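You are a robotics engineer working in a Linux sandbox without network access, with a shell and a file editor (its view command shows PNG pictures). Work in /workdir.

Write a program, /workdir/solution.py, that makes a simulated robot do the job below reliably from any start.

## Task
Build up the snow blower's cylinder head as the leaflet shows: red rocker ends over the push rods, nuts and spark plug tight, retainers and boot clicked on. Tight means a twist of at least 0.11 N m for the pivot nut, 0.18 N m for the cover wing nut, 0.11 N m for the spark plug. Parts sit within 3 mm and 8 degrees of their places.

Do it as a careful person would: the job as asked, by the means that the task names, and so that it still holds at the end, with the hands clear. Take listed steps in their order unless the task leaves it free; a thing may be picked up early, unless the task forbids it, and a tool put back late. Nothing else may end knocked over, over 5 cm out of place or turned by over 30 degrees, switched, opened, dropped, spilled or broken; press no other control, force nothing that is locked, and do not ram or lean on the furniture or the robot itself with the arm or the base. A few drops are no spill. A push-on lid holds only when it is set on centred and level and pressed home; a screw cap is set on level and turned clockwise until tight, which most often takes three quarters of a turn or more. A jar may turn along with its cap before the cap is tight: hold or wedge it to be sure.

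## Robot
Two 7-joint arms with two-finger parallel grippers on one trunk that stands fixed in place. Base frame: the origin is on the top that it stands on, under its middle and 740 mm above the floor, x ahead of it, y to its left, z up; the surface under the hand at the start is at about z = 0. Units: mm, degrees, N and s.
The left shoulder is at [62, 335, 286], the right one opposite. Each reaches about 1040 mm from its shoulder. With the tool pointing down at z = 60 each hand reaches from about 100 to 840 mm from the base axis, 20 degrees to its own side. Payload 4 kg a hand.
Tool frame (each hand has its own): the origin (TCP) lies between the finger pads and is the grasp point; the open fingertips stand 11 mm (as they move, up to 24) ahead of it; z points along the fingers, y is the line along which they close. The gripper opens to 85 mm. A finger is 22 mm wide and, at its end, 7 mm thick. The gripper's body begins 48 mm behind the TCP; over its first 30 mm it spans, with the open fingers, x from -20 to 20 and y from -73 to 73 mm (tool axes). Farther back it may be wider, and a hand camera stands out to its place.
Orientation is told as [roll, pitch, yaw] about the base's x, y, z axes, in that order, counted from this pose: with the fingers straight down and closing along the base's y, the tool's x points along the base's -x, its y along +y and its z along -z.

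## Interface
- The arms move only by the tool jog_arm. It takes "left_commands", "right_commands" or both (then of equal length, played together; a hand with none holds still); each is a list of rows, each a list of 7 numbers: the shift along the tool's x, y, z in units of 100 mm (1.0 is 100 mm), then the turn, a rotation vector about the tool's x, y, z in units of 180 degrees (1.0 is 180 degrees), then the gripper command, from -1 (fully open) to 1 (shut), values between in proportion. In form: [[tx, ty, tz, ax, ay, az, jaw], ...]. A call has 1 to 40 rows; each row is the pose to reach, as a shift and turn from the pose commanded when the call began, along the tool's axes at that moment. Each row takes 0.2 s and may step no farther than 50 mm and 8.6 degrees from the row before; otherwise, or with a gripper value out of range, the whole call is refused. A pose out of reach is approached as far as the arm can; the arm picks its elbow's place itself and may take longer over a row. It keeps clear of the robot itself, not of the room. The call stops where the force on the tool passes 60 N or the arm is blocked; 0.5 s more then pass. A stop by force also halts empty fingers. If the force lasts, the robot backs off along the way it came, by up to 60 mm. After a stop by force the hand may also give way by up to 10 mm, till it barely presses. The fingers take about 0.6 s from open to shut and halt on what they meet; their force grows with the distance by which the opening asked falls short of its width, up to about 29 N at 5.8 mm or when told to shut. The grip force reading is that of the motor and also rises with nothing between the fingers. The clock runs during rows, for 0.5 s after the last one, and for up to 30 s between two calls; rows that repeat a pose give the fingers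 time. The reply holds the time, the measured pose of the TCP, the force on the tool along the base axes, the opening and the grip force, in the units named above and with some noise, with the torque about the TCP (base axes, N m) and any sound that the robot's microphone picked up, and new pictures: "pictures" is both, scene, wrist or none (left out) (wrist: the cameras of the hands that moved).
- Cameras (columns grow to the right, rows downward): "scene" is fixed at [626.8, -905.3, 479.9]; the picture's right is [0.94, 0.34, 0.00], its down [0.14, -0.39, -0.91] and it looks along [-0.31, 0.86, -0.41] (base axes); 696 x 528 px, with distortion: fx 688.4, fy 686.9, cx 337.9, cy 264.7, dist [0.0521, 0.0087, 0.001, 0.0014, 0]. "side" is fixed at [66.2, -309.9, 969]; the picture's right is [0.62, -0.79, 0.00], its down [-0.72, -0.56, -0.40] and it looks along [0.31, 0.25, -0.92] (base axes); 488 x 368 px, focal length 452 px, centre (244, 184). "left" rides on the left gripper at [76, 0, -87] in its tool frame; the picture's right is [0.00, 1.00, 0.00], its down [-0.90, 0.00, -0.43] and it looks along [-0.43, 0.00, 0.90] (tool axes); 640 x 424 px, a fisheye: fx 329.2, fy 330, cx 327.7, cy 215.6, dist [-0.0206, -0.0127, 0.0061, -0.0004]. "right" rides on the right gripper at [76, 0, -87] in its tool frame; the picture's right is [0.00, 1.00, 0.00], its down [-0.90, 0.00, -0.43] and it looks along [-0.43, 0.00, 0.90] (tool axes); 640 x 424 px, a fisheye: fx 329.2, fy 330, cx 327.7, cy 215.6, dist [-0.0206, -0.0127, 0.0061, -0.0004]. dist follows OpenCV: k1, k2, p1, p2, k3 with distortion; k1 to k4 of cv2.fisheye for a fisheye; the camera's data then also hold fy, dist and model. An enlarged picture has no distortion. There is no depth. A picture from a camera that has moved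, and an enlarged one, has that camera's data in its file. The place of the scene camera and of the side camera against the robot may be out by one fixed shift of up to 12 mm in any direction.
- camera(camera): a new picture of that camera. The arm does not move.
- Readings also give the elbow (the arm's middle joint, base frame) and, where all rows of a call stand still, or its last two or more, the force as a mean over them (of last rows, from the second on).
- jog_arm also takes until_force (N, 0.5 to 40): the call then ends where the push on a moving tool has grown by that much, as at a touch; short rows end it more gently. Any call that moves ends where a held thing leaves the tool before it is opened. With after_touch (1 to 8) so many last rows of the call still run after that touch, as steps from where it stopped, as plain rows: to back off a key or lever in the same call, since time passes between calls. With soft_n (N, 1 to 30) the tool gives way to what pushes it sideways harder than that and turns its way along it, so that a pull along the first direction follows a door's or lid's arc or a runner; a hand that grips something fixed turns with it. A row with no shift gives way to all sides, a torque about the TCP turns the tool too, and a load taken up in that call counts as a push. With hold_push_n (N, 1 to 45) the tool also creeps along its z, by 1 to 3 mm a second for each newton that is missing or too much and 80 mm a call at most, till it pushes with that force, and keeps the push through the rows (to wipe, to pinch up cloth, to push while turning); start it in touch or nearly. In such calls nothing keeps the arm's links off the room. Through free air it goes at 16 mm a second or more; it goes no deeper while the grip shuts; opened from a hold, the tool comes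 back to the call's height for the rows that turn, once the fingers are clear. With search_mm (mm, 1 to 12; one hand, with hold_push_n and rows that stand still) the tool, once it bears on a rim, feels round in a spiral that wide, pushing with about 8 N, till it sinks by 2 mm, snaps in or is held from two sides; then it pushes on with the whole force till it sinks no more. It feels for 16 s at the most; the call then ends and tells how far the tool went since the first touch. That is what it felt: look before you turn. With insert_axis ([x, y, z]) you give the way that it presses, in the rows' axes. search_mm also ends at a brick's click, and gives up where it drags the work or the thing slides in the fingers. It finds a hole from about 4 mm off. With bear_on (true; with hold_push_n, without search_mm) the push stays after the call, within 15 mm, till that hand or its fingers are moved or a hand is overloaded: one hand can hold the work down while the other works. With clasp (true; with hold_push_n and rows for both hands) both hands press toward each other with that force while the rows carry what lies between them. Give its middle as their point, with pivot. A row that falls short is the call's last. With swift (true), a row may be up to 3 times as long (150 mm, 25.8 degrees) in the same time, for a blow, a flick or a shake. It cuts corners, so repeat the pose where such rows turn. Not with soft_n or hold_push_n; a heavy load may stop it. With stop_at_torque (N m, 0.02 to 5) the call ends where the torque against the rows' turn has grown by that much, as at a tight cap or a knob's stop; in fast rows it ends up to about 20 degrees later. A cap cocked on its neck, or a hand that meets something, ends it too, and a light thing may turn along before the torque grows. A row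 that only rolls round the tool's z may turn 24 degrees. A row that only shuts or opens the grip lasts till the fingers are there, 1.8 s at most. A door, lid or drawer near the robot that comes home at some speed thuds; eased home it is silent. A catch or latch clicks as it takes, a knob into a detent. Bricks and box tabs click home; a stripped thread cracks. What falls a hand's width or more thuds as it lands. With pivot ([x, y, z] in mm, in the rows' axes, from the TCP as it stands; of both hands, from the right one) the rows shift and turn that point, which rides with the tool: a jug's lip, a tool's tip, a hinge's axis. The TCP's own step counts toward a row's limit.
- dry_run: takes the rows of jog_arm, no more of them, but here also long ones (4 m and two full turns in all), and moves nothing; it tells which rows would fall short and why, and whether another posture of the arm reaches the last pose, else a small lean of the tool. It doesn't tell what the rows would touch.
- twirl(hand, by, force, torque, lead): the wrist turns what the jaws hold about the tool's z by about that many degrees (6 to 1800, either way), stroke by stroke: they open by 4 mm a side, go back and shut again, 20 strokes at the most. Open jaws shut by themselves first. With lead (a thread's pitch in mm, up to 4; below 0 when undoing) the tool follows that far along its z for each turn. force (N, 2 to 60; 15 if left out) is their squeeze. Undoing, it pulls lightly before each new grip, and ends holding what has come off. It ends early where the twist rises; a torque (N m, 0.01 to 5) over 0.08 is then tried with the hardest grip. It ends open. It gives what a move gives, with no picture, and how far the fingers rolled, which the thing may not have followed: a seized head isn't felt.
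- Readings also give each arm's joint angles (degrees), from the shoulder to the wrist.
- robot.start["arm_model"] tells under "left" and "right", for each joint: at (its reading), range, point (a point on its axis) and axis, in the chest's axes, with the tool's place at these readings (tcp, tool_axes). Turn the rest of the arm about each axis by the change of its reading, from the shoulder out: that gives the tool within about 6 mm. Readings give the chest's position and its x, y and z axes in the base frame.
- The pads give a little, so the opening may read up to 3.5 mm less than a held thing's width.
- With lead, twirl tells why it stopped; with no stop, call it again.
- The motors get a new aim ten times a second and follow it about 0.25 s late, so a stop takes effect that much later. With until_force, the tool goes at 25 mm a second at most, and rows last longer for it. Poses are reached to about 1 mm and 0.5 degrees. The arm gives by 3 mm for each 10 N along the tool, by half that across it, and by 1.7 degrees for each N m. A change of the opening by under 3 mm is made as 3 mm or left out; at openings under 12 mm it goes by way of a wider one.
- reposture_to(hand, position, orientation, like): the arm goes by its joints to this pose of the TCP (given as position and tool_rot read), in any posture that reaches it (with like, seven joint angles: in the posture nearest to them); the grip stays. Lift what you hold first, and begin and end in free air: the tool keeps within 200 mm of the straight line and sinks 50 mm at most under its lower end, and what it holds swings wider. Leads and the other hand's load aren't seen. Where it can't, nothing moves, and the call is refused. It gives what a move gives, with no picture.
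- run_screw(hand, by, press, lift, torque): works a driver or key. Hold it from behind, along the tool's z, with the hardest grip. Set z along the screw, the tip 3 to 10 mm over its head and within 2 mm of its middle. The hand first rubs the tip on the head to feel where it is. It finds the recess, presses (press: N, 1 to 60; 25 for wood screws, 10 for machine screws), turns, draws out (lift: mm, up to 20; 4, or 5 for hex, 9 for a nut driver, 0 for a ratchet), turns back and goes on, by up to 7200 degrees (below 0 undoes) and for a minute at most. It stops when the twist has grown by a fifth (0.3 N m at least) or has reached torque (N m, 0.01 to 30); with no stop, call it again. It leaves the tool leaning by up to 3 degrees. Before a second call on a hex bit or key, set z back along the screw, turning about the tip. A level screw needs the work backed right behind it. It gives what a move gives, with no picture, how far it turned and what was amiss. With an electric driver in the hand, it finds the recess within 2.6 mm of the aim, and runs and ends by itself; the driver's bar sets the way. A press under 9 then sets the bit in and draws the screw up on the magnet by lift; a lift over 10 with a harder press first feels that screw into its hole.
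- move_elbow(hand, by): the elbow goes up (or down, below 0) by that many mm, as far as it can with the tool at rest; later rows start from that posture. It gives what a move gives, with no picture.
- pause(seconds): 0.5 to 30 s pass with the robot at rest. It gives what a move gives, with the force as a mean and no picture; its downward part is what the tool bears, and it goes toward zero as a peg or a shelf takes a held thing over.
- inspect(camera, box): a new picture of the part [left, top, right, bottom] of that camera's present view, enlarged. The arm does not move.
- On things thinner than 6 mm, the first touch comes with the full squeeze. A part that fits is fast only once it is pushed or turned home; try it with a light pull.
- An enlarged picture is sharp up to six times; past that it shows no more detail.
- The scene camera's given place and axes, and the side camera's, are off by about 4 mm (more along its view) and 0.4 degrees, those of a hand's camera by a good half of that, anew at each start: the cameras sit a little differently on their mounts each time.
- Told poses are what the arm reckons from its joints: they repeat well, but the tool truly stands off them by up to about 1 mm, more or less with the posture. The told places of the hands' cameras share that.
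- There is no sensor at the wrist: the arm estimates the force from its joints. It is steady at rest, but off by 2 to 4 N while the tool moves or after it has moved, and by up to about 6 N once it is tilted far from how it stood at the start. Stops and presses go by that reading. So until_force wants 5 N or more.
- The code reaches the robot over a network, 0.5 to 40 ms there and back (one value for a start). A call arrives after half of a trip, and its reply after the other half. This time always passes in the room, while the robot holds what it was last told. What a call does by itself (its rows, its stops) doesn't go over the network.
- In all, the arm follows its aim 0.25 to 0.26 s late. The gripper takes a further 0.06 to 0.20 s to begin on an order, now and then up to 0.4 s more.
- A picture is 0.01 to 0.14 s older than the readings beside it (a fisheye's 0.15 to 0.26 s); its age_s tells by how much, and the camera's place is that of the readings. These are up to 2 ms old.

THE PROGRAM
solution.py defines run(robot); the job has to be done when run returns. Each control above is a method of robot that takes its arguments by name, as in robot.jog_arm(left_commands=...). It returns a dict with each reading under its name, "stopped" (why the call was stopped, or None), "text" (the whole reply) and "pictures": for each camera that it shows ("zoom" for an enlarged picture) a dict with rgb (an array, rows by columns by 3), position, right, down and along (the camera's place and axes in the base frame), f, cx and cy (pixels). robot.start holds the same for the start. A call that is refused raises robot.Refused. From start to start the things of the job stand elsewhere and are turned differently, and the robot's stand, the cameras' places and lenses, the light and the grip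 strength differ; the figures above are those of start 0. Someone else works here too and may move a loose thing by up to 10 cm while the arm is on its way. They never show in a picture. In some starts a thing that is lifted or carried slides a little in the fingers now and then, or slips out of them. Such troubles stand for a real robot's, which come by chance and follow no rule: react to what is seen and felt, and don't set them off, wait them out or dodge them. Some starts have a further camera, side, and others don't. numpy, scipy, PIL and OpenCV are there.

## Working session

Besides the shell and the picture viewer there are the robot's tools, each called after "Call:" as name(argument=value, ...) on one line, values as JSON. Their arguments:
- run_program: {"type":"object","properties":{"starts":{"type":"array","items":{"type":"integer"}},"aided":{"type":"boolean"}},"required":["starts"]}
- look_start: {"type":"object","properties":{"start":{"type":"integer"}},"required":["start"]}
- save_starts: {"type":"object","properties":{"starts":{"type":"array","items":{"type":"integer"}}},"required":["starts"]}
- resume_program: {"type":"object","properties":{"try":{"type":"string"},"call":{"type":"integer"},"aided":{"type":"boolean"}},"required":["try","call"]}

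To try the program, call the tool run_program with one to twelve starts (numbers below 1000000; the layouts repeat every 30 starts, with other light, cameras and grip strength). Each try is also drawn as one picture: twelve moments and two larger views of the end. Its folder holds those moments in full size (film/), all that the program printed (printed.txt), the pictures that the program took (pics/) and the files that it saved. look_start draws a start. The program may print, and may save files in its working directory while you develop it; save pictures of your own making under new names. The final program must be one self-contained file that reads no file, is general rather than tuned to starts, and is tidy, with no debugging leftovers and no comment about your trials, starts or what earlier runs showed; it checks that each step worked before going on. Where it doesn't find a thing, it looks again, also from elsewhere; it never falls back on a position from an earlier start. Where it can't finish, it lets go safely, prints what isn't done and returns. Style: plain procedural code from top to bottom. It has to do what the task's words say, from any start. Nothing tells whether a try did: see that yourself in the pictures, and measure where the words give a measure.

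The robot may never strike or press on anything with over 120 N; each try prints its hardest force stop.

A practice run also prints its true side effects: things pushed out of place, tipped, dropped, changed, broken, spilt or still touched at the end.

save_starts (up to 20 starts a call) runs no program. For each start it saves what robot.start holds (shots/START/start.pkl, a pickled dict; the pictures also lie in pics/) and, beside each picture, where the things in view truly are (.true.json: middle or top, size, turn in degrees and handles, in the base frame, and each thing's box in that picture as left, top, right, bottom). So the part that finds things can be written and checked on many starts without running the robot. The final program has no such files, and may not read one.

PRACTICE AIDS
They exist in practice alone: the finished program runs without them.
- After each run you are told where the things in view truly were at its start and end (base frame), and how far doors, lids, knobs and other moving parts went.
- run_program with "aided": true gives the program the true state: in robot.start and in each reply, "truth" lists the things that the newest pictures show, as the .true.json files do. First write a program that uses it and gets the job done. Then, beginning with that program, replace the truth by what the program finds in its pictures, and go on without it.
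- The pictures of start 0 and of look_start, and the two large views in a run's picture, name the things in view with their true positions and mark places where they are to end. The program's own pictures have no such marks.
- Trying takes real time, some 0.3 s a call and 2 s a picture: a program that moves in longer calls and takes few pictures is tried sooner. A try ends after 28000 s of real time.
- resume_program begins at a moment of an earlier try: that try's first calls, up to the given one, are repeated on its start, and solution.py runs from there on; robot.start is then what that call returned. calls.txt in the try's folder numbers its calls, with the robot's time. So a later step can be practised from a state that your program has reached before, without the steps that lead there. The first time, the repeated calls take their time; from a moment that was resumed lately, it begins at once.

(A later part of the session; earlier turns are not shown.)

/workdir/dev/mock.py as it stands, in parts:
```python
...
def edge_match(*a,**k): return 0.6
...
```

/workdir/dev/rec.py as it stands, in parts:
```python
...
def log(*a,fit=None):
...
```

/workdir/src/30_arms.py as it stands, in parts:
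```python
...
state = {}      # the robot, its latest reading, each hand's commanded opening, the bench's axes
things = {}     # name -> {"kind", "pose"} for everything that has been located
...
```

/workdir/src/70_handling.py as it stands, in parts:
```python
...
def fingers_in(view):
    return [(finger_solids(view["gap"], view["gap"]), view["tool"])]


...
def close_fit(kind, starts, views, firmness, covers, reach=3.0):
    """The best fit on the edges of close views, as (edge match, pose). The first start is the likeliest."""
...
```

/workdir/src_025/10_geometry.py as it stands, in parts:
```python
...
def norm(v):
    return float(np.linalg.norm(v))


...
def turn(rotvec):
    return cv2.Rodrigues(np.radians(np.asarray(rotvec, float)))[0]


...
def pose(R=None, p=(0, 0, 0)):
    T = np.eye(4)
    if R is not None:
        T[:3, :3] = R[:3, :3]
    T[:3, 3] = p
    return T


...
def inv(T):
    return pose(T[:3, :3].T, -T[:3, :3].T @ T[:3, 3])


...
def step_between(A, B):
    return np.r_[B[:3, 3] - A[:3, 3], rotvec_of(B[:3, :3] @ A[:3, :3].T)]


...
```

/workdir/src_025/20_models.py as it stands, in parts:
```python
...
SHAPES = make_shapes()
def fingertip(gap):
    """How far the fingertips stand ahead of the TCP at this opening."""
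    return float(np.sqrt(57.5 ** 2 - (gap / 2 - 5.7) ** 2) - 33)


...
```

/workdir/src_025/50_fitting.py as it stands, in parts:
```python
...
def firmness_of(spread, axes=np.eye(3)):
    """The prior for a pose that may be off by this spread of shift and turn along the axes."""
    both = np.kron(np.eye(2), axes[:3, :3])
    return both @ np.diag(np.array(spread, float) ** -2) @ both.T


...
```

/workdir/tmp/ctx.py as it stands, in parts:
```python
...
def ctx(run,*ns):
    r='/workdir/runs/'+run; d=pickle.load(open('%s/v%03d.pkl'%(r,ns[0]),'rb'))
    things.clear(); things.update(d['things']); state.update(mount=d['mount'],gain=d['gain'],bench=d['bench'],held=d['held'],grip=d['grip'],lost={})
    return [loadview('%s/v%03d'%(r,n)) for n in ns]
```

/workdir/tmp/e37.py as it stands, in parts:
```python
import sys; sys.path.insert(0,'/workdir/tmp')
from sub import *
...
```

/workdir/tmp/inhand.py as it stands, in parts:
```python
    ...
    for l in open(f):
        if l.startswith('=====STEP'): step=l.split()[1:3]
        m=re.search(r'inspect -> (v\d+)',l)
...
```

```bash
cd /workdir; cat src/30_arms.py
```

```text
# --------------------------------------------------------------------------------------
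# What is known during a run
# --------------------------------------------------------------------------------------

HANDS = ("left", "right")
OPEN = 85.3
DOWN = np.diag([-1.0, 1.0, -1.0])    # the tool's axes with the fingers straight down
state = {}      # the robot, its latest reading, each hand's commanded opening, the bench's axes
things = {}     # name -> {"kind", "pose"} for everything that has been located


class Trouble(Exception):
    """A step did not work as planned."""


def control(name, **arguments):
    reply = getattr(state["robot"], name)(**arguments)
    if "right_position" in reply:
        state["reading"] = reply
    heard = " ".join(line for line in reply["text"].split("\n") if line.startswith("heard"))
    state["clicked"] |= "snap" in heard or "click" in heard
    return reply


def tool_pose(hand):
    reading = state["reading"]
    R = Rotation.from_euler("xyz", reading[hand + "_tool_rot"], degrees=True).as_matrix()
    return pose(R @ DOWN, reading[hand + "_position"])


def finger_gap(hand):
    return state["reading"][hand + "_finger_gap"]


def tool_force(hand):
    return np.array(state["reading"][hand + "_contact_force"], float)


def other(hand):
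    return HANDS[hand == "left"]


# --------------------------------------------------------------------------------------
# Reach and clearance
# --------------------------------------------------------------------------------------

UPPER_ARM, FOREARM, WRIST = 421.0, 314.5, 309.5
FOLDED = 247        # the nearest that the wrist comes to the shoulder
BACK_WALL = 265     # the bench's post stands this far behind the small parts board
JOINT_LIMITS = np.array([174, 125, 174, 145, 174, 116, 174])


def shoulder(hand):
    return np.array([60.0, 330.0 if hand == "left" else -330.0, 286.0])


def arm_line(hand, position, axis):
    """Elbow and wrist for a TCP position and tool axis, with the elbow as high as it goes."""
    wrist = position - WRIST * axis
    span = np.clip(norm(wrist - shoulder(hand)), 120, UPPER_ARM + FOREARM - 1)
    out = unit(wrist - shoulder(hand))
    along = (span ** 2 + UPPER_ARM ** 2 - FOREARM ** 2) / (2 * span)
    return shoulder(hand) + along * out + np.sqrt(UPPER_ARM ** 2 - along ** 2) * unit(Z - out * out[2]), wrist


def forearm(hand, position, axis):
    """The forearm's direction, taken to lean outward a little even where it hangs straight down."""
    elbow, wrist = arm_line(hand, position, axis)
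    along, outward = unit(wrist - elbow), unit((wrist - shoulder(hand)) * [1, 1, 0])
    return unit(along + outward * max(0, 0.5 - along @ outward))


def rolled(hand, position, axis, roll):
    """The tool pose at which the last joint stands at about this angle."""
    y = unit(np.cross(axis, forearm(hand, position, axis)))
    R = np.column_stack([np.cross(y, axis), y, axis])
    return pose(R @ turn(-Z * roll), position)


def roll_of(hand, T):
    R = rolled(hand, T[:3, 3], T[:3, 2], 0)[:3, :3].T @ T[:3, :3]
    return -yaw_of(R)


def reach_margin(hand, T):
    """Roughly how many degrees the arm stays inside its limits at this tool pose."""
    out = T[:3, 3] - WRIST * T[:3, 2] - shoulder(hand)
    bend = angle(forearm(hand, T[:3, 3], T[:3, 2]), T[:3, 2])
    return min((norm(out) - FOLDED) / 2, (718 - norm(out)) / 2, (norm(out[:2]) - 90) / 3, 114 - bend, bend - 15,
               163 - abs(roll_of(hand, T)))


def joint_chain(hand, joints):
    """The tool's pose at these joint angles, and for each joint its axis and a point on it."""
    model = state["arm model"][hand]
    T, axes, points = pose(None, state["reading"]["chest position"]), [], []
    for joint, at, axis, point in zip(joints, model["at"], model["axis"], model["point"]):
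        axes.append(T[:3, :3] @ axis)
        points.append(apply(T, point))
        R = turn(np.array(axis) * (joint - at))
        T = T @ pose(R, point - R @ point)
    return T @ pose(np.transpose(model["tool_axes"]), model["tcp"]), np.array(axes), np.array(points)


def best_posture(hand, T):
    """The joint angles for this tool pose with the elbow as high as it goes."""
    side = 1 if hand == "right" else -1
    elbow, wrist = arm_line(hand, T[:3, 3], T[:3, 2])
    heading = np.degrees(np.arctan2(*(wrist - shoulder(hand))[1::-1]))
    lean = np.degrees(np.arctan2(*((elbow - shoulder(hand)) @ turn(Z * heading))[::2]))
    bend = angle(elbow - shoulder(hand), wrist - elbow)
    R = turn(Y * -(lean + bend)) @ turn(Z * -heading) @ T[:3, :3]
    twist = np.degrees(np.arctan2(R[1, 2], R[0, 2]))
    pitch = angle(R[:, 2], Z)
    roll = yaw_of(turn(Y * -pitch) @ turn(Z * -twist) @ R) - 180
    return np.array([side * heading, lean, 0, bend, -side * twist, pitch, -side * wrap(roll)])


def posture(hand):
    return np.array(state["reading"][hand + "_joint angles"], float)


def postures_along(hand, path, start):
    """The joint angles at the start and after each row. The arm moves its joints as little as it can, so its elbow drifts."""
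    postures = [np.clip(start, -JOINT_LIMITS, JOINT_LIMITS)]
    for T in path:
        here, axes, points = joint_chain(hand, postures[-1])
        slopes = np.c_[np.radians(np.cross(axes, here[:3, 3] - points)), axes].T
        joints = postures[-1] + np.linalg.pinv(slopes, 0.002) @ step_between(here, T)
        beyond = joints - np.clip(joints, -JOINT_LIMITS, JOINT_LIMITS)
        if beyond.any():
            joints += np.linalg.pinv(slopes * (beyond == 0), 0.01) @ slopes @ beyond
        postures.append(np.clip(joints, -JOINT_LIMITS, JOINT_LIMITS))
    return postures


def can_follow(hand, path, start):
    return all(among(joint_chain(hand, joints)[0], [T], 20, 6) for joints, T in zip(postures_along(hand, path, start)[1:], path))


def wall_room(points):
    """How far the points stay in front of the post, and of the back board that shows to its left."""
    x, y, _ = apply(inv(state["bench"]), points).T
    return (BACK_WALL + np.clip(-200 - x, 0, 130) - y).min()


def elbow_room(hand, joints):
    return wall_room(joint_chain(hand, joints)[2][3]) - 50


def is_strained(hand, joints):
    """Whether the elbow has drifted far or toward the wall, or the shoulder has wound up."""
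    T, _, points = joint_chain(hand, joints)
    drift = norm(points[3] - arm_line(hand, T[:3, 3], T[:3, 2])[0])
    return drift > (35 if elbow_room(hand, joints) < 40 else 110) or max(abs(joints[0]), abs(joints[2])) > 140


def hull_of(solids):
    return {"planes": np.concatenate([body["planes"] for body in solids]).astype(np.float32),
            "starts": np.cumsum([0] + [len(body["planes"]) for body in solids[:-1]]),
            "corners": np.concatenate([body["corners"] for body in solids])}


PALM_HULL = hull_of(PALM)
FINGER_HULLS = {}


def finger_hull(narrow, wide):
    key = (round(narrow), round(wide))
    if key not in FINGER_HULLS:
        FINGER_HULLS[key] = hull_of(finger_solids(*key))
    return FINGER_HULLS[key]


def hull_distance(hull, points):
    """A lower bound of the distance from the points to the hull, in its own frame (30 at most)."""
    near = points[((points > hull["corners"].min(axis=0) - 30) & (points < hull["corners"].max(axis=0) + 30)).all(axis=1)]
    if not len(near):
        return 30.0
    heights = hull["planes"][:, :3] @ near.T.astype(np.float32) + hull["planes"][:, 3:]
    return min(30.0, min(float(part.max(axis=0).min()) for part in np.split(heights, hull["starts"][1:])))


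def obstacles(but=(), around=None, radius=420):
    cloud = np.concatenate([apply(thing["pose"], SHAPES[thing["kind"]]["cloud"])
                            for name, thing in things.items() if name not in but])
    return cloud if around is None else cloud[np.linalg.norm(cloud - around, axis=1) < radius]


def finger_clearance(T, narrow, wide, cloud):
    hull = finger_hull(narrow, wide)
    return min(apply(T, hull["corners"])[:, 2].min(), hull_distance(hull, apply(inv(T), cloud)))


def palm_clearance(T, cloud):
    return min(apply(T, PALM_HULL["corners"])[:, 2].min(), hull_distance(PALM_HULL, apply(inv(T), cloud)))


def room_round(T, gap, load, cloud):
    """The clearance of the hand and of a load that hangs this far below the TCP."""
    return min(palm_clearance(T, cloud), finger_clearance(T, gap, gap, cloud),
               finger_clearance(shifted(T, -Z * load), gap, gap, cloud))


def arm_points(hand, T):
    elbow, wrist = arm_line(hand, T[:3, 3], T[:3, 2])
    return np.concatenate([np.linspace(shoulder(hand), elbow, 5)[2:], np.linspace(elbow, wrist, 6),
                           np.linspace(wrist, T[:3, 3] - 50 * T[:3, 2], 5)])


def wall_clearance(hand, T):
    if "bench" not in state:
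        return 100.0
    corners = np.concatenate([PALM_HULL["corners"], finger_hull(OPEN, OPEN)["corners"]])
    return min(wall_room(arm_points(hand, T)) - 60, wall_room(apply(T, corners)))


def arm_clearance(hand, T):
    """How far the arm's links stay from the back wall, the trunk's pole and the other arm."""
    pole = np.linspace((0, 0, 105), (-110, 0, 750), 14)
    links = arm_points(hand, T)[:-2, None]
    return min(wall_clearance(hand, T), np.linalg.norm(links - pole, axis=2).min() - 72,
               np.linalg.norm(links - state["idle"][other(hand)], axis=2).min() - 120)


def note_idle(hand):
    """Notes where this arm stands while the other one works."""
    state["idle"][hand] = np.concatenate([np.linspace(shoulder(hand), state["reading"][hand + "_elbow"], 8),
                                          arm_points(hand, tool_pose(hand))[3:]])


def pose_is_free(hand, T, cloud, gap=OPEN, margin=12):
    return (arm_clearance(hand, T) > 0 and palm_clearance(T, cloud) > margin
            and finger_clearance(T, gap, gap, cloud) > margin)


def among(T, poses, shift, twist):
    return any(norm(T[:3, 3] - A[:3, 3]) < shift and norm(step_between(T, A)[3:]) < twist for A in poses)


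# --------------------------------------------------------------------------------------
# Moving
# --------------------------------------------------------------------------------------

CRUISE = 185    # the height at which a hand and its load clear everything on the bench
ROLL_STEP = 12  # the roll a row that the last joint can follow by itself


def jaw_of(hand):
    return float(np.clip(1 - 2 * state["opening"][hand] / OPEN, -1, 1))


def rows_for(hand, path):
    to_tool = inv(tool_pose(hand))
    return [[*map(float, np.r_[(to_tool @ T)[:3, 3] / 100, rotvec_of(to_tool @ T) / 180]), jaw_of(hand)] for T in path]


def follow(hand, path, **options):
    """Runs through the poses, one a row. Tells whether the hand got to the end."""
    size = 25 if len(path) > 36 else 36
    for first in range(0, len(path), size):
        part = path[first:first + size]
        part = straight(tool_pose(hand), part[0], 48)[:-1] + part
        reply = control("jog_arm", **{hand + "_commands": rows_for(hand, part)}, **options)
        short = norm(tool_pose(hand)[:3, 3] - part[-1][:3, 3]) > 10 or "out of reach" in reply["text"]
        if reply["stopped"] or short:
            return False
    return True


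def straight(A, B, stride=45.0):
    step = step_between(A, B)
    n = int(max(1, np.ceil(norm(step[:3]) / stride), np.ceil(norm(step[3:]) / 8.2)))
    return [nudged(A, step * (i + 1) / n) for i in range(n)]


def glide(hand, T, stride=45.0, rest=0, **options):
    return follow(hand, straight(tool_pose(hand), T, stride) + [T] * rest, **options)


def set_opening(hand, gap):
    state["opening"][hand] = gap
    follow(hand, [tool_pose(hand)])


def sweep(hand, A, B, via=()):
    """Poses from A to B through the points via, with the wrist rolling the way that its joint allows."""
    roll_a, roll_b = roll_of(hand, A), roll_of(hand, B)
    if abs(roll_a) > 120:
        last_joint = posture(hand)[6] * (1 if hand == "right" else -1)
        roll_a = last_joint + wrap(roll_a - last_joint)
    knots = np.array([A[:3, 3], *via, B[:3, 3]])
    marks = np.r_[0, np.cumsum(np.linalg.norm(np.diff(knots, axis=0), axis=1) + 1e-3)]
    n = int(max(1, marks[-1] / 43, abs(roll_b - roll_a) / ROLL_STEP))
    while True:
        path = [rolled(hand, np.array([np.interp(t * marks[-1], marks, knots[:, i]) for i in range(3)]),
                       unit((1 - t) * A[:3, 2] + t * B[:3, 2]), (1 - t) * roll_a + t * roll_b)
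                for t in np.linspace(0, 1, n + 1)]
        steps = np.array([step_between(a, b) for a, b in zip(path, path[1:])])
        excess = max(np.linalg.norm(steps[:, :3], axis=1).max() / 45, np.linalg.norm(steps[:, 3:], axis=1).max() / 7.8)
        if excess <= 1 or n > 150:
            return path[1:] if excess <= 1 else []
        n = max(n + 1, int(n * min(excess, 1.5)))


def crossing(hand, start, goal, load):
    """The freest way over the things on the bench, and its margin. The load hangs that far below the TCP."""
    cloud = obstacles(but=[state["held"][hand]])[::3]
    gap = max(state["opening"][hand], finger_gap(hand))
    outward = unit(((start[:3, 3] + goal[:3, 3]) / 2 - shoulder(hand)) * [1, 1, 0])
    ends = min(10, reach_margin(hand, start), reach_margin(hand, goal))
    walls = min(5, arm_clearance(hand, start), arm_clearance(hand, goal))
    best, best_margin = [], -np.inf
    for height in (0, CRUISE + load, CRUISE + load + 60):
        A, B = [T if T[2, 3] >= height else shifted(T, Z * (height - T[2, 3])) for T in (start, goal)]
        for bulge in (0, 80, 160):
            across = sweep(hand, A, B, [(A[:3, 3] + B[:3, 3]) / 2 + outward * bulge] if bulge else ())
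            margin = min([min(reach_margin(hand, T) - ends + 8, arm_clearance(hand, T) - walls + 3,
                              3 * (norm(T[:3, 3] - WRIST * T[:3, 2] - shoulder(hand)) - FOLDED),
                              room_round(T, gap, load, cloud) - 15) for T in across], default=-np.inf)
            if margin > best_margin:
                best_margin = margin
                best = (straight(start, A) if A is not start else []) + across + (straight(B, goal) if B is not goal else [])
            if margin >= 0:
                return best, margin
    return best, best_margin


def route(hand, goal, load):
    """A free way to the goal, if need be by way of a place high in front of the arm. Empty if there is none."""
    start = tool_pose(hand)
    path, margin = crossing(hand, start, goal, load)
    for yaw in range(-75, 76, 25) if margin < -4 else ():
        hub = rolled(hand, shoulder(hand) + 380 * turn(Z * yaw) @ X + 20 * Z, -Z, roll_of(hand, goal) / 2)
        if arm_clearance(hand, hub) > 0 and margin < -4:
            (there, first), (on, second) = crossing(hand, start, hub, load), crossing(hand, hub, goal, load)
            if min(first, second) > margin:
                path, margin = there + on, min(first, second)
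    return path + [goal] if margin >= -12 else []


def posture_is_free(hand, joints, load, cloud):
    T = joint_chain(hand, joints)[0]
    return (room_round(T, max(state["opening"][hand], finger_gap(hand)), load, cloud) > 14 and wall_clearance(hand, T) > -5
            and elbow_room(hand, joints) > min(0, elbow_room(hand, posture(hand))))


def can_straighten(hand, joints, load):
    """Whether the arm can go from these joint angles to its best posture, with the tool swinging freely meanwhile."""
    T = joint_chain(hand, joints)[0]
    goal = best_posture(hand, T)
    if np.abs(goal - joints)[:3].max() < 12 or np.abs(goal).max() > 160:
        return False
    cloud = obstacles([state["held"][hand]], T[:3, 3])[::3]
    for between in np.linspace(joints, goal, 10)[1:-1]:
        off = (joint_chain(hand, between)[0] - T)[:3, 3]
        if norm(off) > 120 or off[2] < -35 or not posture_is_free(hand, between, load, cloud):
            return False
    return True


def reposture(hand, T, joints):
    log("reposture", hand, posture(hand).round(), joints.round())
    reply = control("reposture_to", hand=hand, position=T[:3, 3].tolist(), like=joints.tolist(),
                    orientation=Rotation.from_matrix(T[:3, :3] @ DOWN).as_euler("xyz", degrees=True).tolist())
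    if reply["stopped"]:
        raise Trouble("the %s hand was stopped on its way" % hand)


def arrive(hand, path):
    """Follows the path through free air. Tells whether the arm's joints allowed that."""
    there = follow(hand, path + path[-1:])
    if not there and state["reading"]["stopped"]:
        raise Trouble("the %s hand was stopped on its way" % hand)
    return there


def drive(hand, path, load):
    """Follows a long path, with halts to straighten the arm before it gets strained. Tells whether it got to the end."""
    for _ in range(4):
        postures = postures_along(hand, path, posture(hand))
        first = next((row for row, joints in enumerate(postures) if is_strained(hand, joints)), None)
        rows = [] if first is None else [*range(first - 1, -1, -1), *range(first, len(postures))]
        halt = next((row for row in rows if can_straighten(hand, postures[row], load)), None)
        if halt is None:
            break
        if not arrive(hand, path[:halt]):
            return False
        path = path[halt:]
        try:
            reposture(hand, tool_pose(hand), best_posture(hand, tool_pose(hand)))
        except state["robot"].Refused:
            control("move_elbow", hand=hand, by=300)
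    return can_follow(hand, path, posture(hand)) and arrive(hand, path)


def swing(hand, goal, load):
    """Takes the hand to the goal by its joints, high over the bench. This also undoes a wound-up wrist."""
    here, above = [shifted(T, Z * max(0, CRUISE + load + 15 - T[2, 3])) for T in (tool_pose(hand), goal)]
    arrive(hand, straight(tool_pose(hand), here))
    start, end = posture(hand), postures_along(hand, [goal] * 3 + straight(goal, above) + [above], best_posture(hand, goal))[-1]
    ready = best_posture(hand, ready_pose(hand))
    high = [joints - (0, 15, 0, min(joints[3] - 20, 25), 0, 0, 0) for joints in (start, ready, end)]
    cloud = obstacles([state["held"][hand]])[::3]
    log("SWING", hand, start.round(), end.round())
    for stops in ([], high[::2], [ready], high) if among(joint_chain(hand, end)[0], [above], 15, 6) else ():
        legs = list(zip([start, *stops], [*stops, end]))
        if all(posture_is_free(hand, joints, load, cloud) and arm_clearance(hand, joint_chain(hand, joints)[0]) > -10
               for a, b in legs for joints in np.linspace(a, b, int(np.abs(b - a).max() / 5) + 3)[1:-1]):
            for a, b in legs:
                for joints in np.linspace(a, b, int(np.abs(b - a)[:6].max() / 60) + 2)[1:]:
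                    reposture(hand, above if np.allclose(joints, end) else joint_chain(hand, joints)[0], joints)
            if arrive(hand, straight(above, goal)):
                return
            break
    state["shunned"].append(goal)
    raise Trouble("there is no free way for the %s hand" % hand)


def go(hand, path, goal, load=0):
    if not (path and drive(hand, path, load)):
        swing(hand, goal, load)


def travel(hand, goal, load=0, opening=None):
    """Takes the hand to the goal by a free way. The fingers narrow to the opening as it sets out, or widen at the goal."""
    path = route(hand, goal, load)
    if opening is not None:
        state["opening"][hand] = min(opening, state["opening"][hand])
    go(hand, path, goal, load)
    if opening is not None and opening > state["opening"][hand]:
        set_opening(hand, opening)


def ready_pose(hand):
    """A pose high over the bench, close to the arm's own base and clear of the wall."""
    cloud = obstacles()[::5]
    poses = [rolled(hand, shoulder(hand) + 330 * turn(Z * yaw) @ X + 40 * Z, -Z, 0) for yaw in range(-25, -85, -8)]
    return max(poses, key=lambda T: min(wall_clearance(hand, T), finger_clearance(T, OPEN, OPEN, cloud), 25))


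def park(hand):
    """Raises the arm out of the other one's way."""
    if not state["parked"][hand]:
        ready = ready_pose(hand)
        travel(hand, ready)
        away = state["bench"][:3, 0] if hand == "right" else unit((ready[:3, 3] - shoulder(hand)) * [1, 1, 0])
        raised = rolled(hand, shoulder(hand) + 500 * away + 610 * Z, away, 0)
        go(hand, sweep(hand, tool_pose(hand), raised), raised)
        state["parked"][hand] = True
        note_idle(hand)


def activate(hand):
    park(other(hand))
    if state["parked"][hand]:
        go(hand, sweep(hand, tool_pose(hand), ready_pose(hand)), ready_pose(hand))
        state["parked"][hand] = False
    state["hand"] = hand


def begin(robot):
    state.clear()
    things.clear()
    state.update(robot=robot, reading=robot.start, opening={hand: OPEN for hand in HANDS},
                 held={hand: None for hand in HANDS}, parked={hand: False for hand in HANDS},
                 lens=robot.start["pictures"], mount={hand: np.zeros(6) for hand in HANDS}, hand="right", idle={},
                 clicked=False, lost={}, shunned=[], mistaken=[])
    state["arm model"] = robot.start["arm_model"]
    things["trunk"] = {"kind": "trunk", "pose": np.eye(4)}
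    for hand in HANDS:
        note_idle(hand)
        things[hand + " base"] = {"kind": "arm base", "pose": pose(None, shoulder(hand) * [1, 1, 0])}
```

```bash
cd /workdir; cat tmp/ctx.py; cat tmp/mont.py; cat src/40_cameras.py; grep -n -B12 -A14 "in hand 0.54" runs/030_start171/log.txt | cut -c1-260
```

```text
import sys; sys.path.insert(0,'/workdir/dev')
from off import *
def ctx(run,*ns):
    r='/workdir/runs/'+run; d=pickle.load(open('%s/v%03d.pkl'%(r,ns[0]),'rb'))
    things.clear(); things.update(d['things']); state.update(mount=d['mount'],gain=d['gain'],bench=d['bench'],held=d['held'],grip=d['grip'],lost={})
    return [loadview('%s/v%03d'%(r,n)) for n in ns]
import sys, cv2, numpy as np
def mont(files, out, cols=3, scale=1.0, labels=None):
    ims=[cv2.imread(f) if isinstance(f,str) else f for f in files]
    ims=[cv2.resize(i,None,fx=scale,fy=scale,interpolation=cv2.INTER_AREA if scale<1 else cv2.INTER_CUBIC) if scale!=1 else i.copy() for i in ims]
    h=max(i.shape[0] for i in ims); w=max(i.shape[1] for i in ims)
    rows=(len(ims)+cols-1)//cols
    M=np.zeros((rows*h,cols*w,3),np.uint8)
    for k,i in enumerate(ims):
        if labels: cv2.putText(i,str(labels[k]),(4,16),0,0.55,(0,0,0),3); cv2.putText(i,str(labels[k]),(4,16),0,0.55,(0,255,255),1)
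        M[(k//cols)*h:(k//cols)*h+i.shape[0],(k%cols)*w:(k%cols)*w+i.shape[1]]=i
    cv2.imwrite(out,M)
if __name__=='__main__':
    import os
    mont(sys.argv[4:],sys.argv[1],int(sys.argv[2]),float(sys.argv[3]),[os.path.basename(f)[:-4] for f in sys.argv[4:]])


# --------------------------------------------------------------------------------------
# Pictures. A view is an enlarged, undistorted picture of a hand camera with that camera's pose.
# --------------------------------------------------------------------------------------

CAMERA = pose(np.column_stack([Y, unit([-0.9026, 0, -0.4305]), unit([-0.4305, 0, 0.9026])]), (76, 0, -87))
PROBES = np.array([(0, 0, 0), (9, 0, 0), (-9, 0, 0), (0, 9, 0), (0, -9, 0)])


def mount(hand):
    """The camera's pose on the hand, with the correction found by calibration."""
    return CAMERA @ nudged(np.eye(4), state["mount"][hand])


def fisheye_pixels(hand, rays):
    lens = state["lens"][hand]
    off_axis = np.hypot(rays[:, 0], rays[:, 1]) + 1e-9
    theta = np.arctan2(off_axis, rays[:, 2])
    bent = theta * np.polyval([*lens["dist"][::-1], 1], theta ** 2)
    return rays[:, :2] * (bent / off_axis)[:, None] * (lens["f"], lens["fy"]) + (lens["cx"], lens["cy"])


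def snap(hand, target, radius):
    """A view of the ball of this radius round the target."""
    middle = apply(inv(tool_pose(hand) @ mount(hand)), target)
    u, v = fisheye_pixels(hand, middle[None])[0]
    half = max(36, state["lens"][hand]["f"] * np.arctan(radius / norm(middle)))
    height, width = state["lens"][hand]["rgb"].shape[:2]
    u, v = np.clip(u, 0, width), np.clip(v, 0, height)
    box = [int(max(0, u - half)), int(max(0, v - half)), int(min(width, u + half)), int(min(height, v + half))]
    picture = control("inspect", camera=hand, box=box)["pictures"]["zoom"]
    return make_view(picture, hand, tool_pose(hand), finger_gap(hand))


def make_view(picture, hand, tool, gap):
    return aligned({"hand": hand, "tool": tool, "gap": gap, "f": picture["f"], "rgb": picture["rgb"],
                    "centre": np.array([picture["cx"], picture["cy"]]),
                    "smooth": cv2.GaussianBlur(picture["rgb"].astype(np.float32), (0, 0), 0.8)})


def aligned(view, slack=np.zeros(6)):
    """The view with its camera's pose as the latest calibration has it."""
    return {**view, "pose": view["tool"] @ mount(view["hand"]) @ nudged(np.eye(4), slack)}


def pixels(view, points):
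    local = apply(inv(view["pose"]), points)
    return local[..., :2] / np.maximum(local[..., 2:], 1) * view["f"] + view["centre"]


def eye_of(view):
    return view["pose"][:3, 3]


def sight_is_clear(eye, target, but=()):
    for name, thing in things.items():
        if name not in but and thing["kind"] in ("head", "cover", "trunk", "leaflet", "arm base"):
            to_thing = inv(thing["pose"])
            if hidden_by(SHAPES[thing["kind"]]["solids"], apply(to_thing, target + PROBES), apply(to_thing, eye)).any():
                return False
    return True


def viewpoints(hand, target, distance, leans, but):
    """Free tool poses from which the camera sees the target a little above its picture's middle."""
    cloud = obstacles(but=[state["held"][hand]], around=target, radius=distance + 300)[::3]
    sight = CAMERA[:3, :3] @ unit([0, -0.14, 1])
    found = []
    for lean in leans:
        for yaw in range(0, 360, 20):
            R = turn(Z * yaw) @ turn(Y * lean) @ DOWN
            eye = target - distance * R @ sight
            T = pose(R, eye - R @ CAMERA[:3, 3])
            before_trunk = min(T[0, 3], T[0, 3] - WRIST * T[0, 2]) > (min(30, 2 * target[0] - 30) if distance < 350 else 30)
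            if (before_trunk and reach_margin(hand, T) > 8 and pose_is_free(hand, T, cloud, margin=18)
                    and sight_is_clear(eye, target, but) and not among(T, state["shunned"], 40, 25)):
                found.append(T)
    return found


def effort(hand, T):
    """About how many seconds the hand needs to get there."""
    now = tool_pose(hand)
    return max(norm(T[:3, 3] - now[:3, 3]) / 220, abs(roll_of(hand, T) - roll_of(hand, now)) / 42)


def sight_from(T, target):
    return target - apply(T, CAMERA[:3, 3])


def widest_angle(sights):
    return max([angle(a, b) for a in sights for b in sights], default=0)


def pick_viewpoints(hand, target, candidates, count, apart, seen_from=()):
    """Viewpoints that are near at hand and whose lines of sight lie about this many degrees apart."""
    chosen, sights = [], [target - eye for eye in seen_from]
    while candidates and len(chosen) < count:
        best = min(candidates, key=lambda T: effort(hand, T)
                   + 0.5 * sum(max(0, apart - angle(sight_from(T, target), s)) for s in sights))
        candidates = [T for T in candidates if T is not best]
        chosen.append(best)
        sights.append(sight_from(best, target))
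    return chosen


def look_at(hand, target, radius, distance, count=2, but=(), seen_from=()):
    """Views of the ball round the target from up to this many sides."""
    candidates = []
    for leans in ((-12, 0, 14, 28), (-38, -26, 48)) if distance < 350 else ((0, 14, 28, 40),):
        candidates += viewpoints(hand, target, distance, leans, but)
        chosen = pick_viewpoints(hand, target, candidates, count, 38 if distance < 350 else 25, seen_from)
        if widest_angle([sight_from(T, target) for T in chosen] + [target - eye for eye in seen_from]) > 28:
            break
    chosen.sort(key=lambda T: roll_of(hand, T))
    if chosen and effort(hand, chosen[-1]) < effort(hand, chosen[0]):
        chosen.reverse()
    views = []
    for T in chosen:
        try:
            travel(hand, T, opening=OPEN)
            views.append(snap(hand, target, radius))
        except (Trouble, state["robot"].Refused) as error:
            log("SHUNNED", error, T[:3, 3])
            state["shunned"].append(T)
    return views
349-standoff 0.58 [ 0.31  0.6   0.03 -0.    0.01  0.02]
350-#170 jog_arm right {'right_commands': 3} t 297.0 p [188.4, 111.6, 94.7] r [0.0, -7.2, -104.8] F [1.1, 0.2, 0.3] T [-0.03, 0.17, 0.09] g 17.6 0.1 q [75, 39, 2, 93, -1, 55, 2] 
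351-#171 jog_arm right {'right_commands': 3, 'until_force': 9} t 298.2 p [188.5, 111.5, 83.5] r [-0.1, -7.9, -104.8] F [0.8, 0.5, 0.4] T [-0.11, 0.21, 0.22] g 17.6 0.1 q [75, 40, 2, 93, -1, 55, 3] 
352-#172 jog_arm right {'right_commands': 1} t 299.1 p [188.3, 112.6, 83.9] r [-0.1, -7.8, -104.8] F [1.4, 0.9, 1.3] T [-0.1, 0.15, 0.17] g 6.0 39.3 q [75, 40, 2, 93, -1, 55, 2] 
353-gap 6.0 6
354-#173 jog_arm right {'right_commands': 2, 'until_force': 16} t 300.1 p [188.5, 111.5, 94.3] r [0.3, -7.5, -104.8] F [1.6, 1.5, -0.1] T [-0.17, 0.29, 0.11] g 6.0 38.7 q [75, 39, 2, 93, -1, 56, 2] 
355-#174 jog_arm right {'right_commands': 4} t 301.4 p [189.0, 110.8, 129.1] r [-0.4, -7.4, -104.7] F [1.2, 0.7, -0.2] T [-0.03, 0.13, 0.03] g 6.0 38.6 q [74, 36, 1, 91, -1, 60, 3] 
356-#175 jog_arm right {'right_commands': 20} t 306.1 p [402.1, -132.6, 241.7] r [0.1, -7.4, 149.1] F [2.1, 0.6, 0.4] T [-0.13, 0.38, 0.15] g 6.0 39.1 q [48, 20, 31, 98, -16, 71, -43] 
357-#176 inspect -> v059 4 rod
358-head 0.64 [ 0.01 -0.22  0.    0.    0.   -0.09]
359-#177 jog_arm right {'right_commands': 7} t 308.7 p [402.3, -133.1, 135.5] r [-0.2, -7.2, 148.7] F [1.5, 0.8, 0.5] T [-0.1, 0.22, 0.15] g 6.0 39.0 q [46, 28, 29, 108, -24, 53, -35] 
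360-#178 inspect -> v060 4 rod
361:in hand 0.54 [-3.77  0.63  2.96  0.67  3.43 -0.46]
362-#179 inspect -> v061 4 rod
363-head 0.62 [-0.03  0.35  0.    0.    0.    0.04]
364-line up 9.2 11.3
365-#180 jog_arm right {'right_commands': 3} t 310.5 p [408.7, -135.3, 128.3] r [0.7, -11.7, 148.6] F [1.2, 0.9, -0.6] T [-0.1, 0.17, 0.21] g 6.0 39.2 q [41, 32, 27, 105, -26, 58, -31] 
366-#181 jog_arm right {'right_commands': 16, 'until_force': 7} t 313.9 p [407.1, -134.4, 97.2] r [0.6, -11.4, 148.9] F [0.6, 1.8, -0.8] T [0.18, 0.16, 0.18] g 6.0 38.6 q [40, 34, 26, 107, -28, 53, -29] ['stopped in row 14 (right hand): TOUCH']
367-landed 3.87
368-#182 jog_arm right {'right_commands': 3, 'hold_push_n': 8, 'search_mm': 3} t 322.3 p [404.9, -135.4, 91.7] r [-0.3, -10.7, 148.8] F [1.8, 2.2, 1.3] T [-0.07, 0.16, 0.18] g 6.0 39.1 q [40, 34, 25, 109, -29, 50, -29] ['the right tool went since the first tou
369-searched -1.74
370-#183 jog_arm right {'right_commands': 1} t 323.2 p [404.9, -135.4, 91.7] r [-0.3, -10.7, 148.8] F [1.5, 1.0, 0.7] T [-0.12, 0.17, 0.2] g 18.1 0.1 q [40, 34, 25, 109, -29, 50, -29] 
371-#184 jog_arm right {'right_commands': 3} t 324.3 p [404.5, -136.0, 126.9] r [-0.3, -10.6, 148.8] F [1.8, 0.5, 0.4] T [0.01, 0.34, 0.13] g 18.1 0.1 q [41, 30, 26, 107, -26, 55, -32] 
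372-#185 inspect -> v062 4 rod
373-head 0.53 [-0.73  0.65  0.    0.    0.    0.02]
374-#186 inspect -> v063 4 rod
375-on seat rod 1 0.57 [ 0.75  0.12 -0.65] 0.4 -30
```

```bash
cd /workdir; python3 tmp/mont.py tmp/m.png 2 0.8 runs/030_start163/v095.png runs/030_start163/o095.jpg runs/030_start171/v060.png runs/030_start171/o060.jpg; cat > tmp/rodfit.py <<'E'
import sys,glob,re; sys.path.insert(0,'/workdir/tmp')
from ctx import *
def views_of(kinds):
    for f in sorted(glob.glob('/workdir/runs/0[23]*_start*/log.txt')):
        run=f.split('/')[3]
        if run<'022': continue
        step=None;last=None
        for l in open(f):
            if l.startswith('=====STEP'): step=l.split()[1:3]
            m=re.search(r'inspect -> v(\d+)',l)
            if m: last=int(m.group(1))
            if l.startswith('in hand') and step and step[1] in kinds: yield run,last,l.strip()
def fits_of(run,n):
    view=ctx(run,n)[0]; hand=view['hand']; kind=things[state['held'][hand]]['kind']
    pads = pose(None, (0, 0, fingertip(view['gap']) - 5))
    starts = [view["tool"] @ pads @ pose(turn(Y * swing), (x, 0, z)) @ inv(pads) @ state["grip"]
              for swing in (0, -12, 12) for x, z in ((0, 0), (0, 4), (0, 8), (-4, 2), (4, 2))]
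    out=[]
    for s in starts:
        m,T=close_fit(kind,[s],[view],firmness_of((1.5, 0.5, 1.5, 1, 4, 2), view["tool"]), fingers_in(view))
        out.append((m,step_between(state['grip'],inv(view['tool'])@T),T))
    return view,kind,starts,out
if __name__=='__main__':
    for run,n in (('030_start163',95),('030_start163',97),('030_start171',60)):
        view,kind,starts,out=fits_of(run,n); print(run,n,'unrefined',round(edge_match(SHAPES[kind],starts[0],[view],fingers_in(view),2),2), state['grip'][:3].round(2).ravel())
        for m,s,T in out: print('  ',round(m,2),s.round(1))
E
export OMP_NUM_THREADS=1; python3 tmp/rodfit.py
```

```text
030_start163 95 unrefined 0.43 [-0.5   0.87 -0.   -0.04  0.87  0.5   0.01 -0.    0.01  0.   -1.   37.57]
   0.44 [-0.   0.4  0.4  0.6 -0.5  0.1]
   0.4 [-0.7  0.4  3.7  0.6 -1.8  0.1]
   0.34 [-0.3  0.3  8.2  0.7  0.2  0.1]
   0.43 [-3.1  0.4  2.9  0.7  2.7 -0. ]
   0.38 [ 4.4  0.2  2.5  0.9  2.2 -0. ]
   0.39 [ -3.5   0.4  -0.3   0.6 -11.8   0.4]
   0.39 [ -3.6   0.4   3.7   0.6 -11.1   0.4]
   0.36 [ -3.8   0.3   7.7   0.6 -11.    0.4]
   0.57 [ -8.3   0.9   1.6  -0.4 -12.   -0.1]
   0.45 [  0.4  -0.1   1.9  -0.6 -10.1  -0.3]
   0.42 [ 2.9  0.3 -0.7  0.9  8.1 -0.4]
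   0.34 [ 3.2  0.2  3.4  1.  11.2 -0.6]
   0.29 [ 3.3  0.1  7.5  1.1 11.3 -0.6]
   0.41 [-0.3  0.3  1.9  1.  12.4 -0.6]
   0.28 [ 7.8  0.1  1.6  1.2 15.1 -1. ]
030_start163 97 unrefined 0.58 [-0.49  0.85  0.21 -8.31  0.87  0.5  -0.    0.9  -0.1   0.18 -0.98 39.2 ]
   0.51 [ 0.3 -0.   0.4 -0.   1.1  0. ]
   0.44 [ 0.2 -0.   4.4  0.   1.5 -0.1]
   0.4 [ 0.2 -0.   8.5  0.1  1.9 -0.1]
   0.52 [-3.2  0.   1.9 -0.   2.2 -0.1]
   0.35 [ 5.  -0.4  2.4  0.8  1.6  0.6]
   0.58 [-3.5  0.  -2.1 -0.1 -9.6 -0.1]
   0.56 [ -3.    0.    2.1  -0.1 -11.1  -0.1]
   0.56 [-4.   0.   5.6 -0.  -9.9 -0. ]
   0.59 [-7.2  0.1  0.4 -0.1 -9.9 -0.2]
   0.57 [ -0.1  -0.   -0.1  -0.1 -10.8  -0.1]
   0.48 [ 5.7 -0.5  2.5  1.  12.7  0.1]
   0.46 [ 4.2 -0.4  4.9  1.  13.5  0. ]
   0.4 [ 3.9 -0.4  9.3  0.9 10.3  0.2]
   0.39 [ 0.4 -0.2  3.6  0.6 15.   0. ]
   0.44 [ 6.9 -0.5  2.9  1.  10.2  0.3]
030_start171 60 unrefined 0.35 [-0.49  0.86 -0.14  3.33  0.87  0.5  -0.    0.    0.07 -0.12 -0.99 38.08]
   0.44 [-0.7  0.   0.3 -0.7 -0.3  0.4]
   0.41 [-1.2  0.1  3.9 -0.8 -1.8  0.3]
   0.37 [-0.3  0.2  8.1 -0.7  2.6  0.5]
   0.53 [-3.8  0.6  3.   0.7  3.4 -0.5]
   0.39 [ 3.3 -0.1  1.9 -0.7  0.1  0.4]
   0.41 [ -3.9   0.1   0.5  -1.2 -10.2  -0.1]
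   0.4 [-3.5  0.1  4.5 -1.1 -9.9 -0.1]
   0.38 [-3.5  0.2  8.4 -1.  -9.9 -0.1]
   0.52 [ -8.1   0.8   1.7   0.3 -11.1  -0. ]
   0.4 [  0.    0.    2.5  -1.1 -11.7  -0.2]
   0.44 [ 2.7 -0.2 -1.6 -0.4  9.   0.4]
   0.35 [ 3.5 -0.1  2.6 -0.3 12.3  0.3]
   0.31 [ 3.3  0.2  7.7  0.9 14.9 -1.1]
   0.45 [-0.6  0.4  1.7  0.9 13.8 -1.1]
   0.34 [ 8.3 -0.2  1.3 -0.3 14.4  0.4]
```

View /workdir/tmp/m.png

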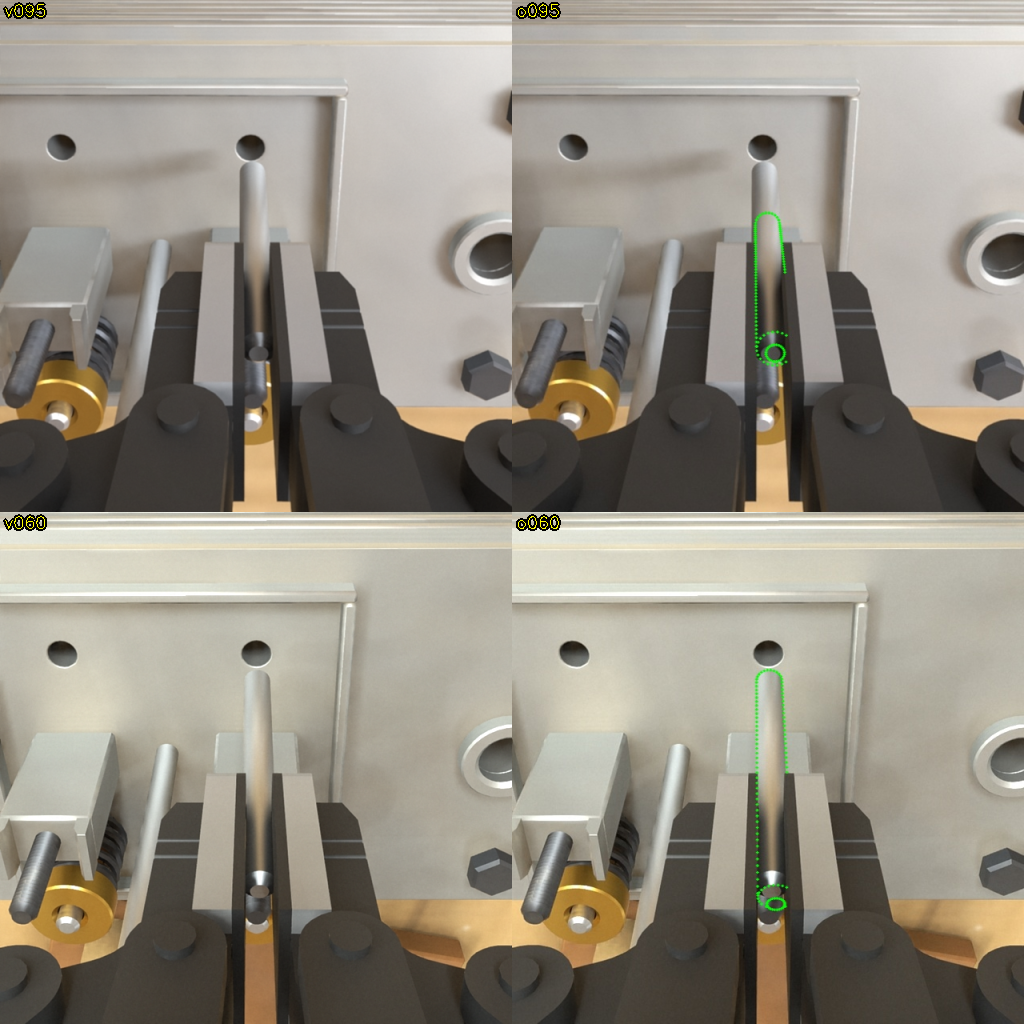

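```bash
cd /workdir; sed -n 60,182p src/10_geometry.py; cat > tmp/rodfit2.py <<'E'
from rodfit import *
form=SHAPES['rod']; w0=form['weight'].copy()
side=np.abs(form['along'][:,2])>0.99
print(side.sum(),len(side),w0[side].mean(),w0[~side].mean())
V=list(views_of(['rod'])); print(len(V))
for k in (1,0.3,0.1):
    form['weight']=w0*np.where(side,k,1)
    res=[]
    for run,n,l in V:
        if (run,n)==('030_start163',97): continue
        try: view,kind,starts,out=fits_of(run,n)
        except Exception as e: continue
        if kind!='rod': continue
        near=out[0]; far=[o for o in out if norm(o[1][:3]-near[1][:3])>2 or abs(o[1][4]-near[1][4])>4]
        b=max(far,key=lambda o:o[0]); res.append((near[0]-b[0],run,n,near[0],near[1].round(1),b[1].round(1)))
    res.sort(key=lambda r:r[0]); print(k,len(res),np.percentile([r[0] for r in res],[0,5,25,50,75]).round(2), np.std([r[4] for r in res],axis=0).round(2), np.mean([r[4] for r in res],axis=0).round(2))
    for r in res[:5]: print('   ',round(r[0],2),*r[1:3],round(r[3],2),r[4],r[5])
E
export OMP_NUM_THREADS=1; cd tmp; time python3 rodfit2.py
```

```text
def levelled(T):
    return upright(T[0, 3], T[1, 3], 0, yaw_of(T))


def inv(T):
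    return pose(T[:3, :3].T, -T[:3, :3].T @ T[:3, 3])


def apply(T, points):
    return np.asarray(points, float) @ T[:3, :3].T + T[:3, 3]


def shifted(T, by):
    return pose(T, T[:3, 3] + by)


def nudged(T, step):
    """The pose after a shift step[:3] and a turn step[3:] about its own origin."""
    return pose(turn(step[3:]) @ T[:3, :3], T[:3, 3] + step[:3])


def step_between(A, B):
    return np.r_[B[:3, 3] - A[:3, 3], rotvec_of(B[:3, :3] @ A[:3, :3].T)]


# --------------------------------------------------------------------------------------
# Shapes are unions of convex solids, with sample points on their edges and faces.
# --------------------------------------------------------------------------------------


def solid(points, colour, traced=True):
    """The convex hull of the points. Only a traced solid's edges are sought in pictures."""
    points = np.asarray(points, float)
    hull = ConvexHull(points)
    normals = hull.equations[:, :3]
    face, corner = np.nonzero((hull.neighbors > np.arange(len(normals))[:, None])
                              & ((normals[:, None] * normals[hull.neighbors]).sum(axis=2) < 0.99999))
    edges = np.stack([points[hull.simplices[face, corner - 1]], points[hull.simplices[face, corner - 2]],
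                      normals[face], normals[hull.neighbors[face, corner]]], axis=1)
    return {"corners": points[hull.vertices], "middle": points.mean(axis=0), "faces": points[hull.simplices], "edges": edges,
            "planes": np.unique(hull.equations.round(6), axis=0), "colour": colour, "traced": traced}


def block(xs, ys, zs, colour, traced=True):
    return solid([(x, y, z) for x in xs for y in ys for z in zs], colour, traced)


def lathe(profile, colour, at=(0, 0), sides=36, phase=0, traced=True):
    """A convex solid of revolution about z; the profile lists (radius, height)."""
    a = np.radians(phase + np.arange(sides) * 360 / sides)
    return solid([(at[0] + r * np.cos(t), at[1] + r * np.sin(t), z) for r, z in profile for t in a], colour, traced)


def post(radius, z0, z1, colour, at=(0, 0), **more):
    return lathe([(radius, z0), (radius, z1)], colour, at, **more)


def inside(body, points, depth):
    within = ((points > body["corners"].min(axis=0)) & (points < body["corners"].max(axis=0))).all(axis=1)
    within[within] = (points[within] @ body["planes"][:, :3].T + body["planes"][:, 3]).max(axis=1) < -depth
    return within


def face_points(body, spacing):
    """Points spread over the faces, in strips along each triangle's longest side."""
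    found = []
    for corners in body["faces"]:
        sides = np.linalg.norm(corners - corners[[1, 2, 0]], axis=1)
        a, b, c = np.roll(corners, -sides.argmax(), axis=0)
        u = np.linspace(0, 1, int(sides.max() / spacing * 1.3) + 2)[:, None, None]
        v = np.linspace(0, 1, int(sides.min() / spacing * 1.3) + 2)[None, :, None]
        tip, near, far = (a, b, c) if sides.argmin() == (sides.argmax() + 1) % 3 else (b, a, c)
        found.append((tip + u * (near - tip + v * (far - near))).reshape(-1, 3))
    points = np.concatenate(found)
    return points[np.unique(np.round(points / spacing) @ [1, 1e3, 1e6], return_index=True)[1]]


def shape(solids, holes=(), trace_step=1.5, cloud_step=2.5):
    """Holes are (x, y, z, radius, side): round mouths that open along side * z."""
    rows = [np.zeros((0, 14))]
    for body in solids:
        if body["traced"]:
            length = np.linalg.norm(body["edges"][:, 1] - body["edges"][:, 0], axis=1)
            count = np.maximum(1, np.round(length / trace_step)).astype(int)
            a, b, n1, n2 = np.repeat(body["edges"], count, axis=0).transpose(1, 0, 2)
            share = np.concatenate([(np.arange(n) + 0.5) / n for n in count])[:, None]
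            rows.append(np.c_[a + share * (b - a), unit(b - a), n1, n2, np.repeat(np.minimum(1, length / trace_step), count),
                              np.zeros(len(a))])
    for x, y, z, radius, side in holes:
        for t in np.linspace(0, 2 * np.pi, 24, endpoint=False):
            c, s = np.cos(t), np.sin(t)
            rows.append([[x + radius * c, y + radius * s, z, -s, c, 0, 0, 0, side, 0, 0, side, 1, 1]])
    rows = np.concatenate(rows)
    cloud = np.concatenate([face_points(body, cloud_step) for body in solids])
    for body in solids:
        rows = rows[~inside(body, rows[:, :3], 0.05)]
        cloud = cloud[~inside(body, cloud, 0.05)]
    corners = np.concatenate([body["corners"] for body in solids])
    return {"solids": solids, "holes": holes, "points": rows[:, :3], "along": rows[:, 3:6], "n1": rows[:, 6:9],
            "n2": rows[:, 9:12], "weight": rows[:, 12],
            "sharp": ((rows[:, 6:9] * rows[:, 9:12]).sum(1) < 0.8) | (rows[:, 13] > 0),
            "cloud": np.concatenate([cloud, corners]), "corners": corners,
            "radius": np.linalg.norm(corners, axis=1).max()}


def hidden_by(solids, points, eye):
    """Which of the points the solids hide from the eye (all in the solids' frame)."""
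    hidden = np.zeros(len(points), bool)
    sight = unit(points - eye)
    for body in solids:
        middle = body["middle"]
        reach = np.linalg.norm(body["corners"] - middle, axis=1).max()
        near = np.flatnonzero(~hidden & (norm(middle - eye) ** 2 - (sight @ (middle - eye)) ** 2 < reach ** 2))
        if len(near):
            normals, offsets = body["planes"][:, :3], body["planes"][:, 3] + 0.08
            a, b = points[near] @ normals.T + offsets, normals @ eye + offsets
            t = a / np.where(np.abs(a - b) < 1e-9, 1e-9, a - b)
            enter = np.where(a > 0, np.where(b < 0, t, 2), 0).max(axis=1)
            leave = np.where((a <= 0) & (b > 0), t, 1).min(axis=1)
            hidden[near] = enter < leave
    return hidden
1008 1152 1.0 0.5943857177734366
85
1 84 [-0.13 -0.06 -0.02  0.01  0.02] [0.32 0.29 0.29 0.56 0.26 0.13] [-0.3   0.06  0.3   0.03  0.09  0.02]
    -0.13 030_start163 95 0.44 [-0.   0.4  0.4  0.6 -0.5  0.1] [ -8.3   0.9   1.6  -0.4 -12.   -0.1]
    -0.09 030_start171 60 0.44 [-0.7  0.   0.3 -0.7 -0.3  0.4] [-3.8  0.6  3.   0.7  3.4 -0.5]
    -0.07 022_start32 63 0.53 [-0.1 -0.   0.1 -1.  -0.1 -0. ] [ -8.1   0.9   1.3  -0.1 -11.3  -0.1]
    -0.06 023_start81 100 0.45 [-0.3 -0.2  0.  -0.4  0.   0.3] [-8.  -0.1  2.8 -0.8 -9.6 -0.1]
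    -0.06 023_start65 83 0.49 [0.3 0.2 0.9 0.  0.2 0. ] [-4.   0.2 -0.5  0.5 -8.8  0.3]
0.3 84 [-0.05 -0.04  0.01  0.03  0.06] [0.29 0.15 0.21 0.18 0.24 0.03] [-0.15  0.03  0.07 -0.04 -0.01 -0.  ]
    -0.05 025_start128 86 0.39 [ 0.2  0.  -0.1  0.2 -0.1 -0.1] [-0.3 -0.1  0.9 -0.6 12.1  0.7]
    -0.05 023_start79 68 0.44 [-0.3  0.   0.1 -0.2  0.2  0. ] [-3.2  0.2  2.6  0.3  3.4 -0.1]
    -0.05 025_start127 60 0.47 [-0.3  0.  -0.1 -0.2  0.3  0. ] [-1.4  0.3  3.6  0.3 -1.1  0. ]
    -0.05 023_start81 92 0.42 [-0.3  0.   0.3 -0.  -0.1 -0. ] [ 3.3  0.  -0.8  0.6 11.1 -0.6]
    -0.04 030_start171 68 0.43 [ 0.2  0.2 -0.2  0.2 -0.  -0.1] [ 3.1 -0.2 -1.5 -0.1  9.2  0.1]
0.1 84 [-0.05  0.01  0.04  0.08  0.13] [0.26 0.14 0.21 0.16 0.24 0.03] [-0.1   0.03  0.01 -0.04 -0.03 -0.  ]
    -0.05 025_start128 86 0.42 [ 0.2  0.1 -0.1  0.3 -0.  -0.1] [-0.3 -0.1  0.9 -0.7 12.1  0.8]
    -0.04 030_start171 68 0.48 [ 0.2  0.2 -0.2  0.2  0.  -0.1] [ 2.5  0.1  2.   0.5  7.9 -0.4]
    -0.0 025_start132 71 0.5 [-0.1  0.  -0.1  0.   0.3  0. ] [ 2.8 -0.2 -0.9 -0.5  9.8  0.5]
    -0.0 023_start65 83 0.6 [ 0.4  0.1  0.8 -0.2  0.1 -0. ] [-1.1  0.1  3.2 -0.2  0.8  0. ]
    0.01 022_start44 72 0.57 [-0.8  0.1 -0.3 -0.4  0.  -0. ] [-2.7 -0.   2.5 -0.4  0.9  0. ]
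real	1m2.062s
user	0m39.898s
sys	0m0.295s
```

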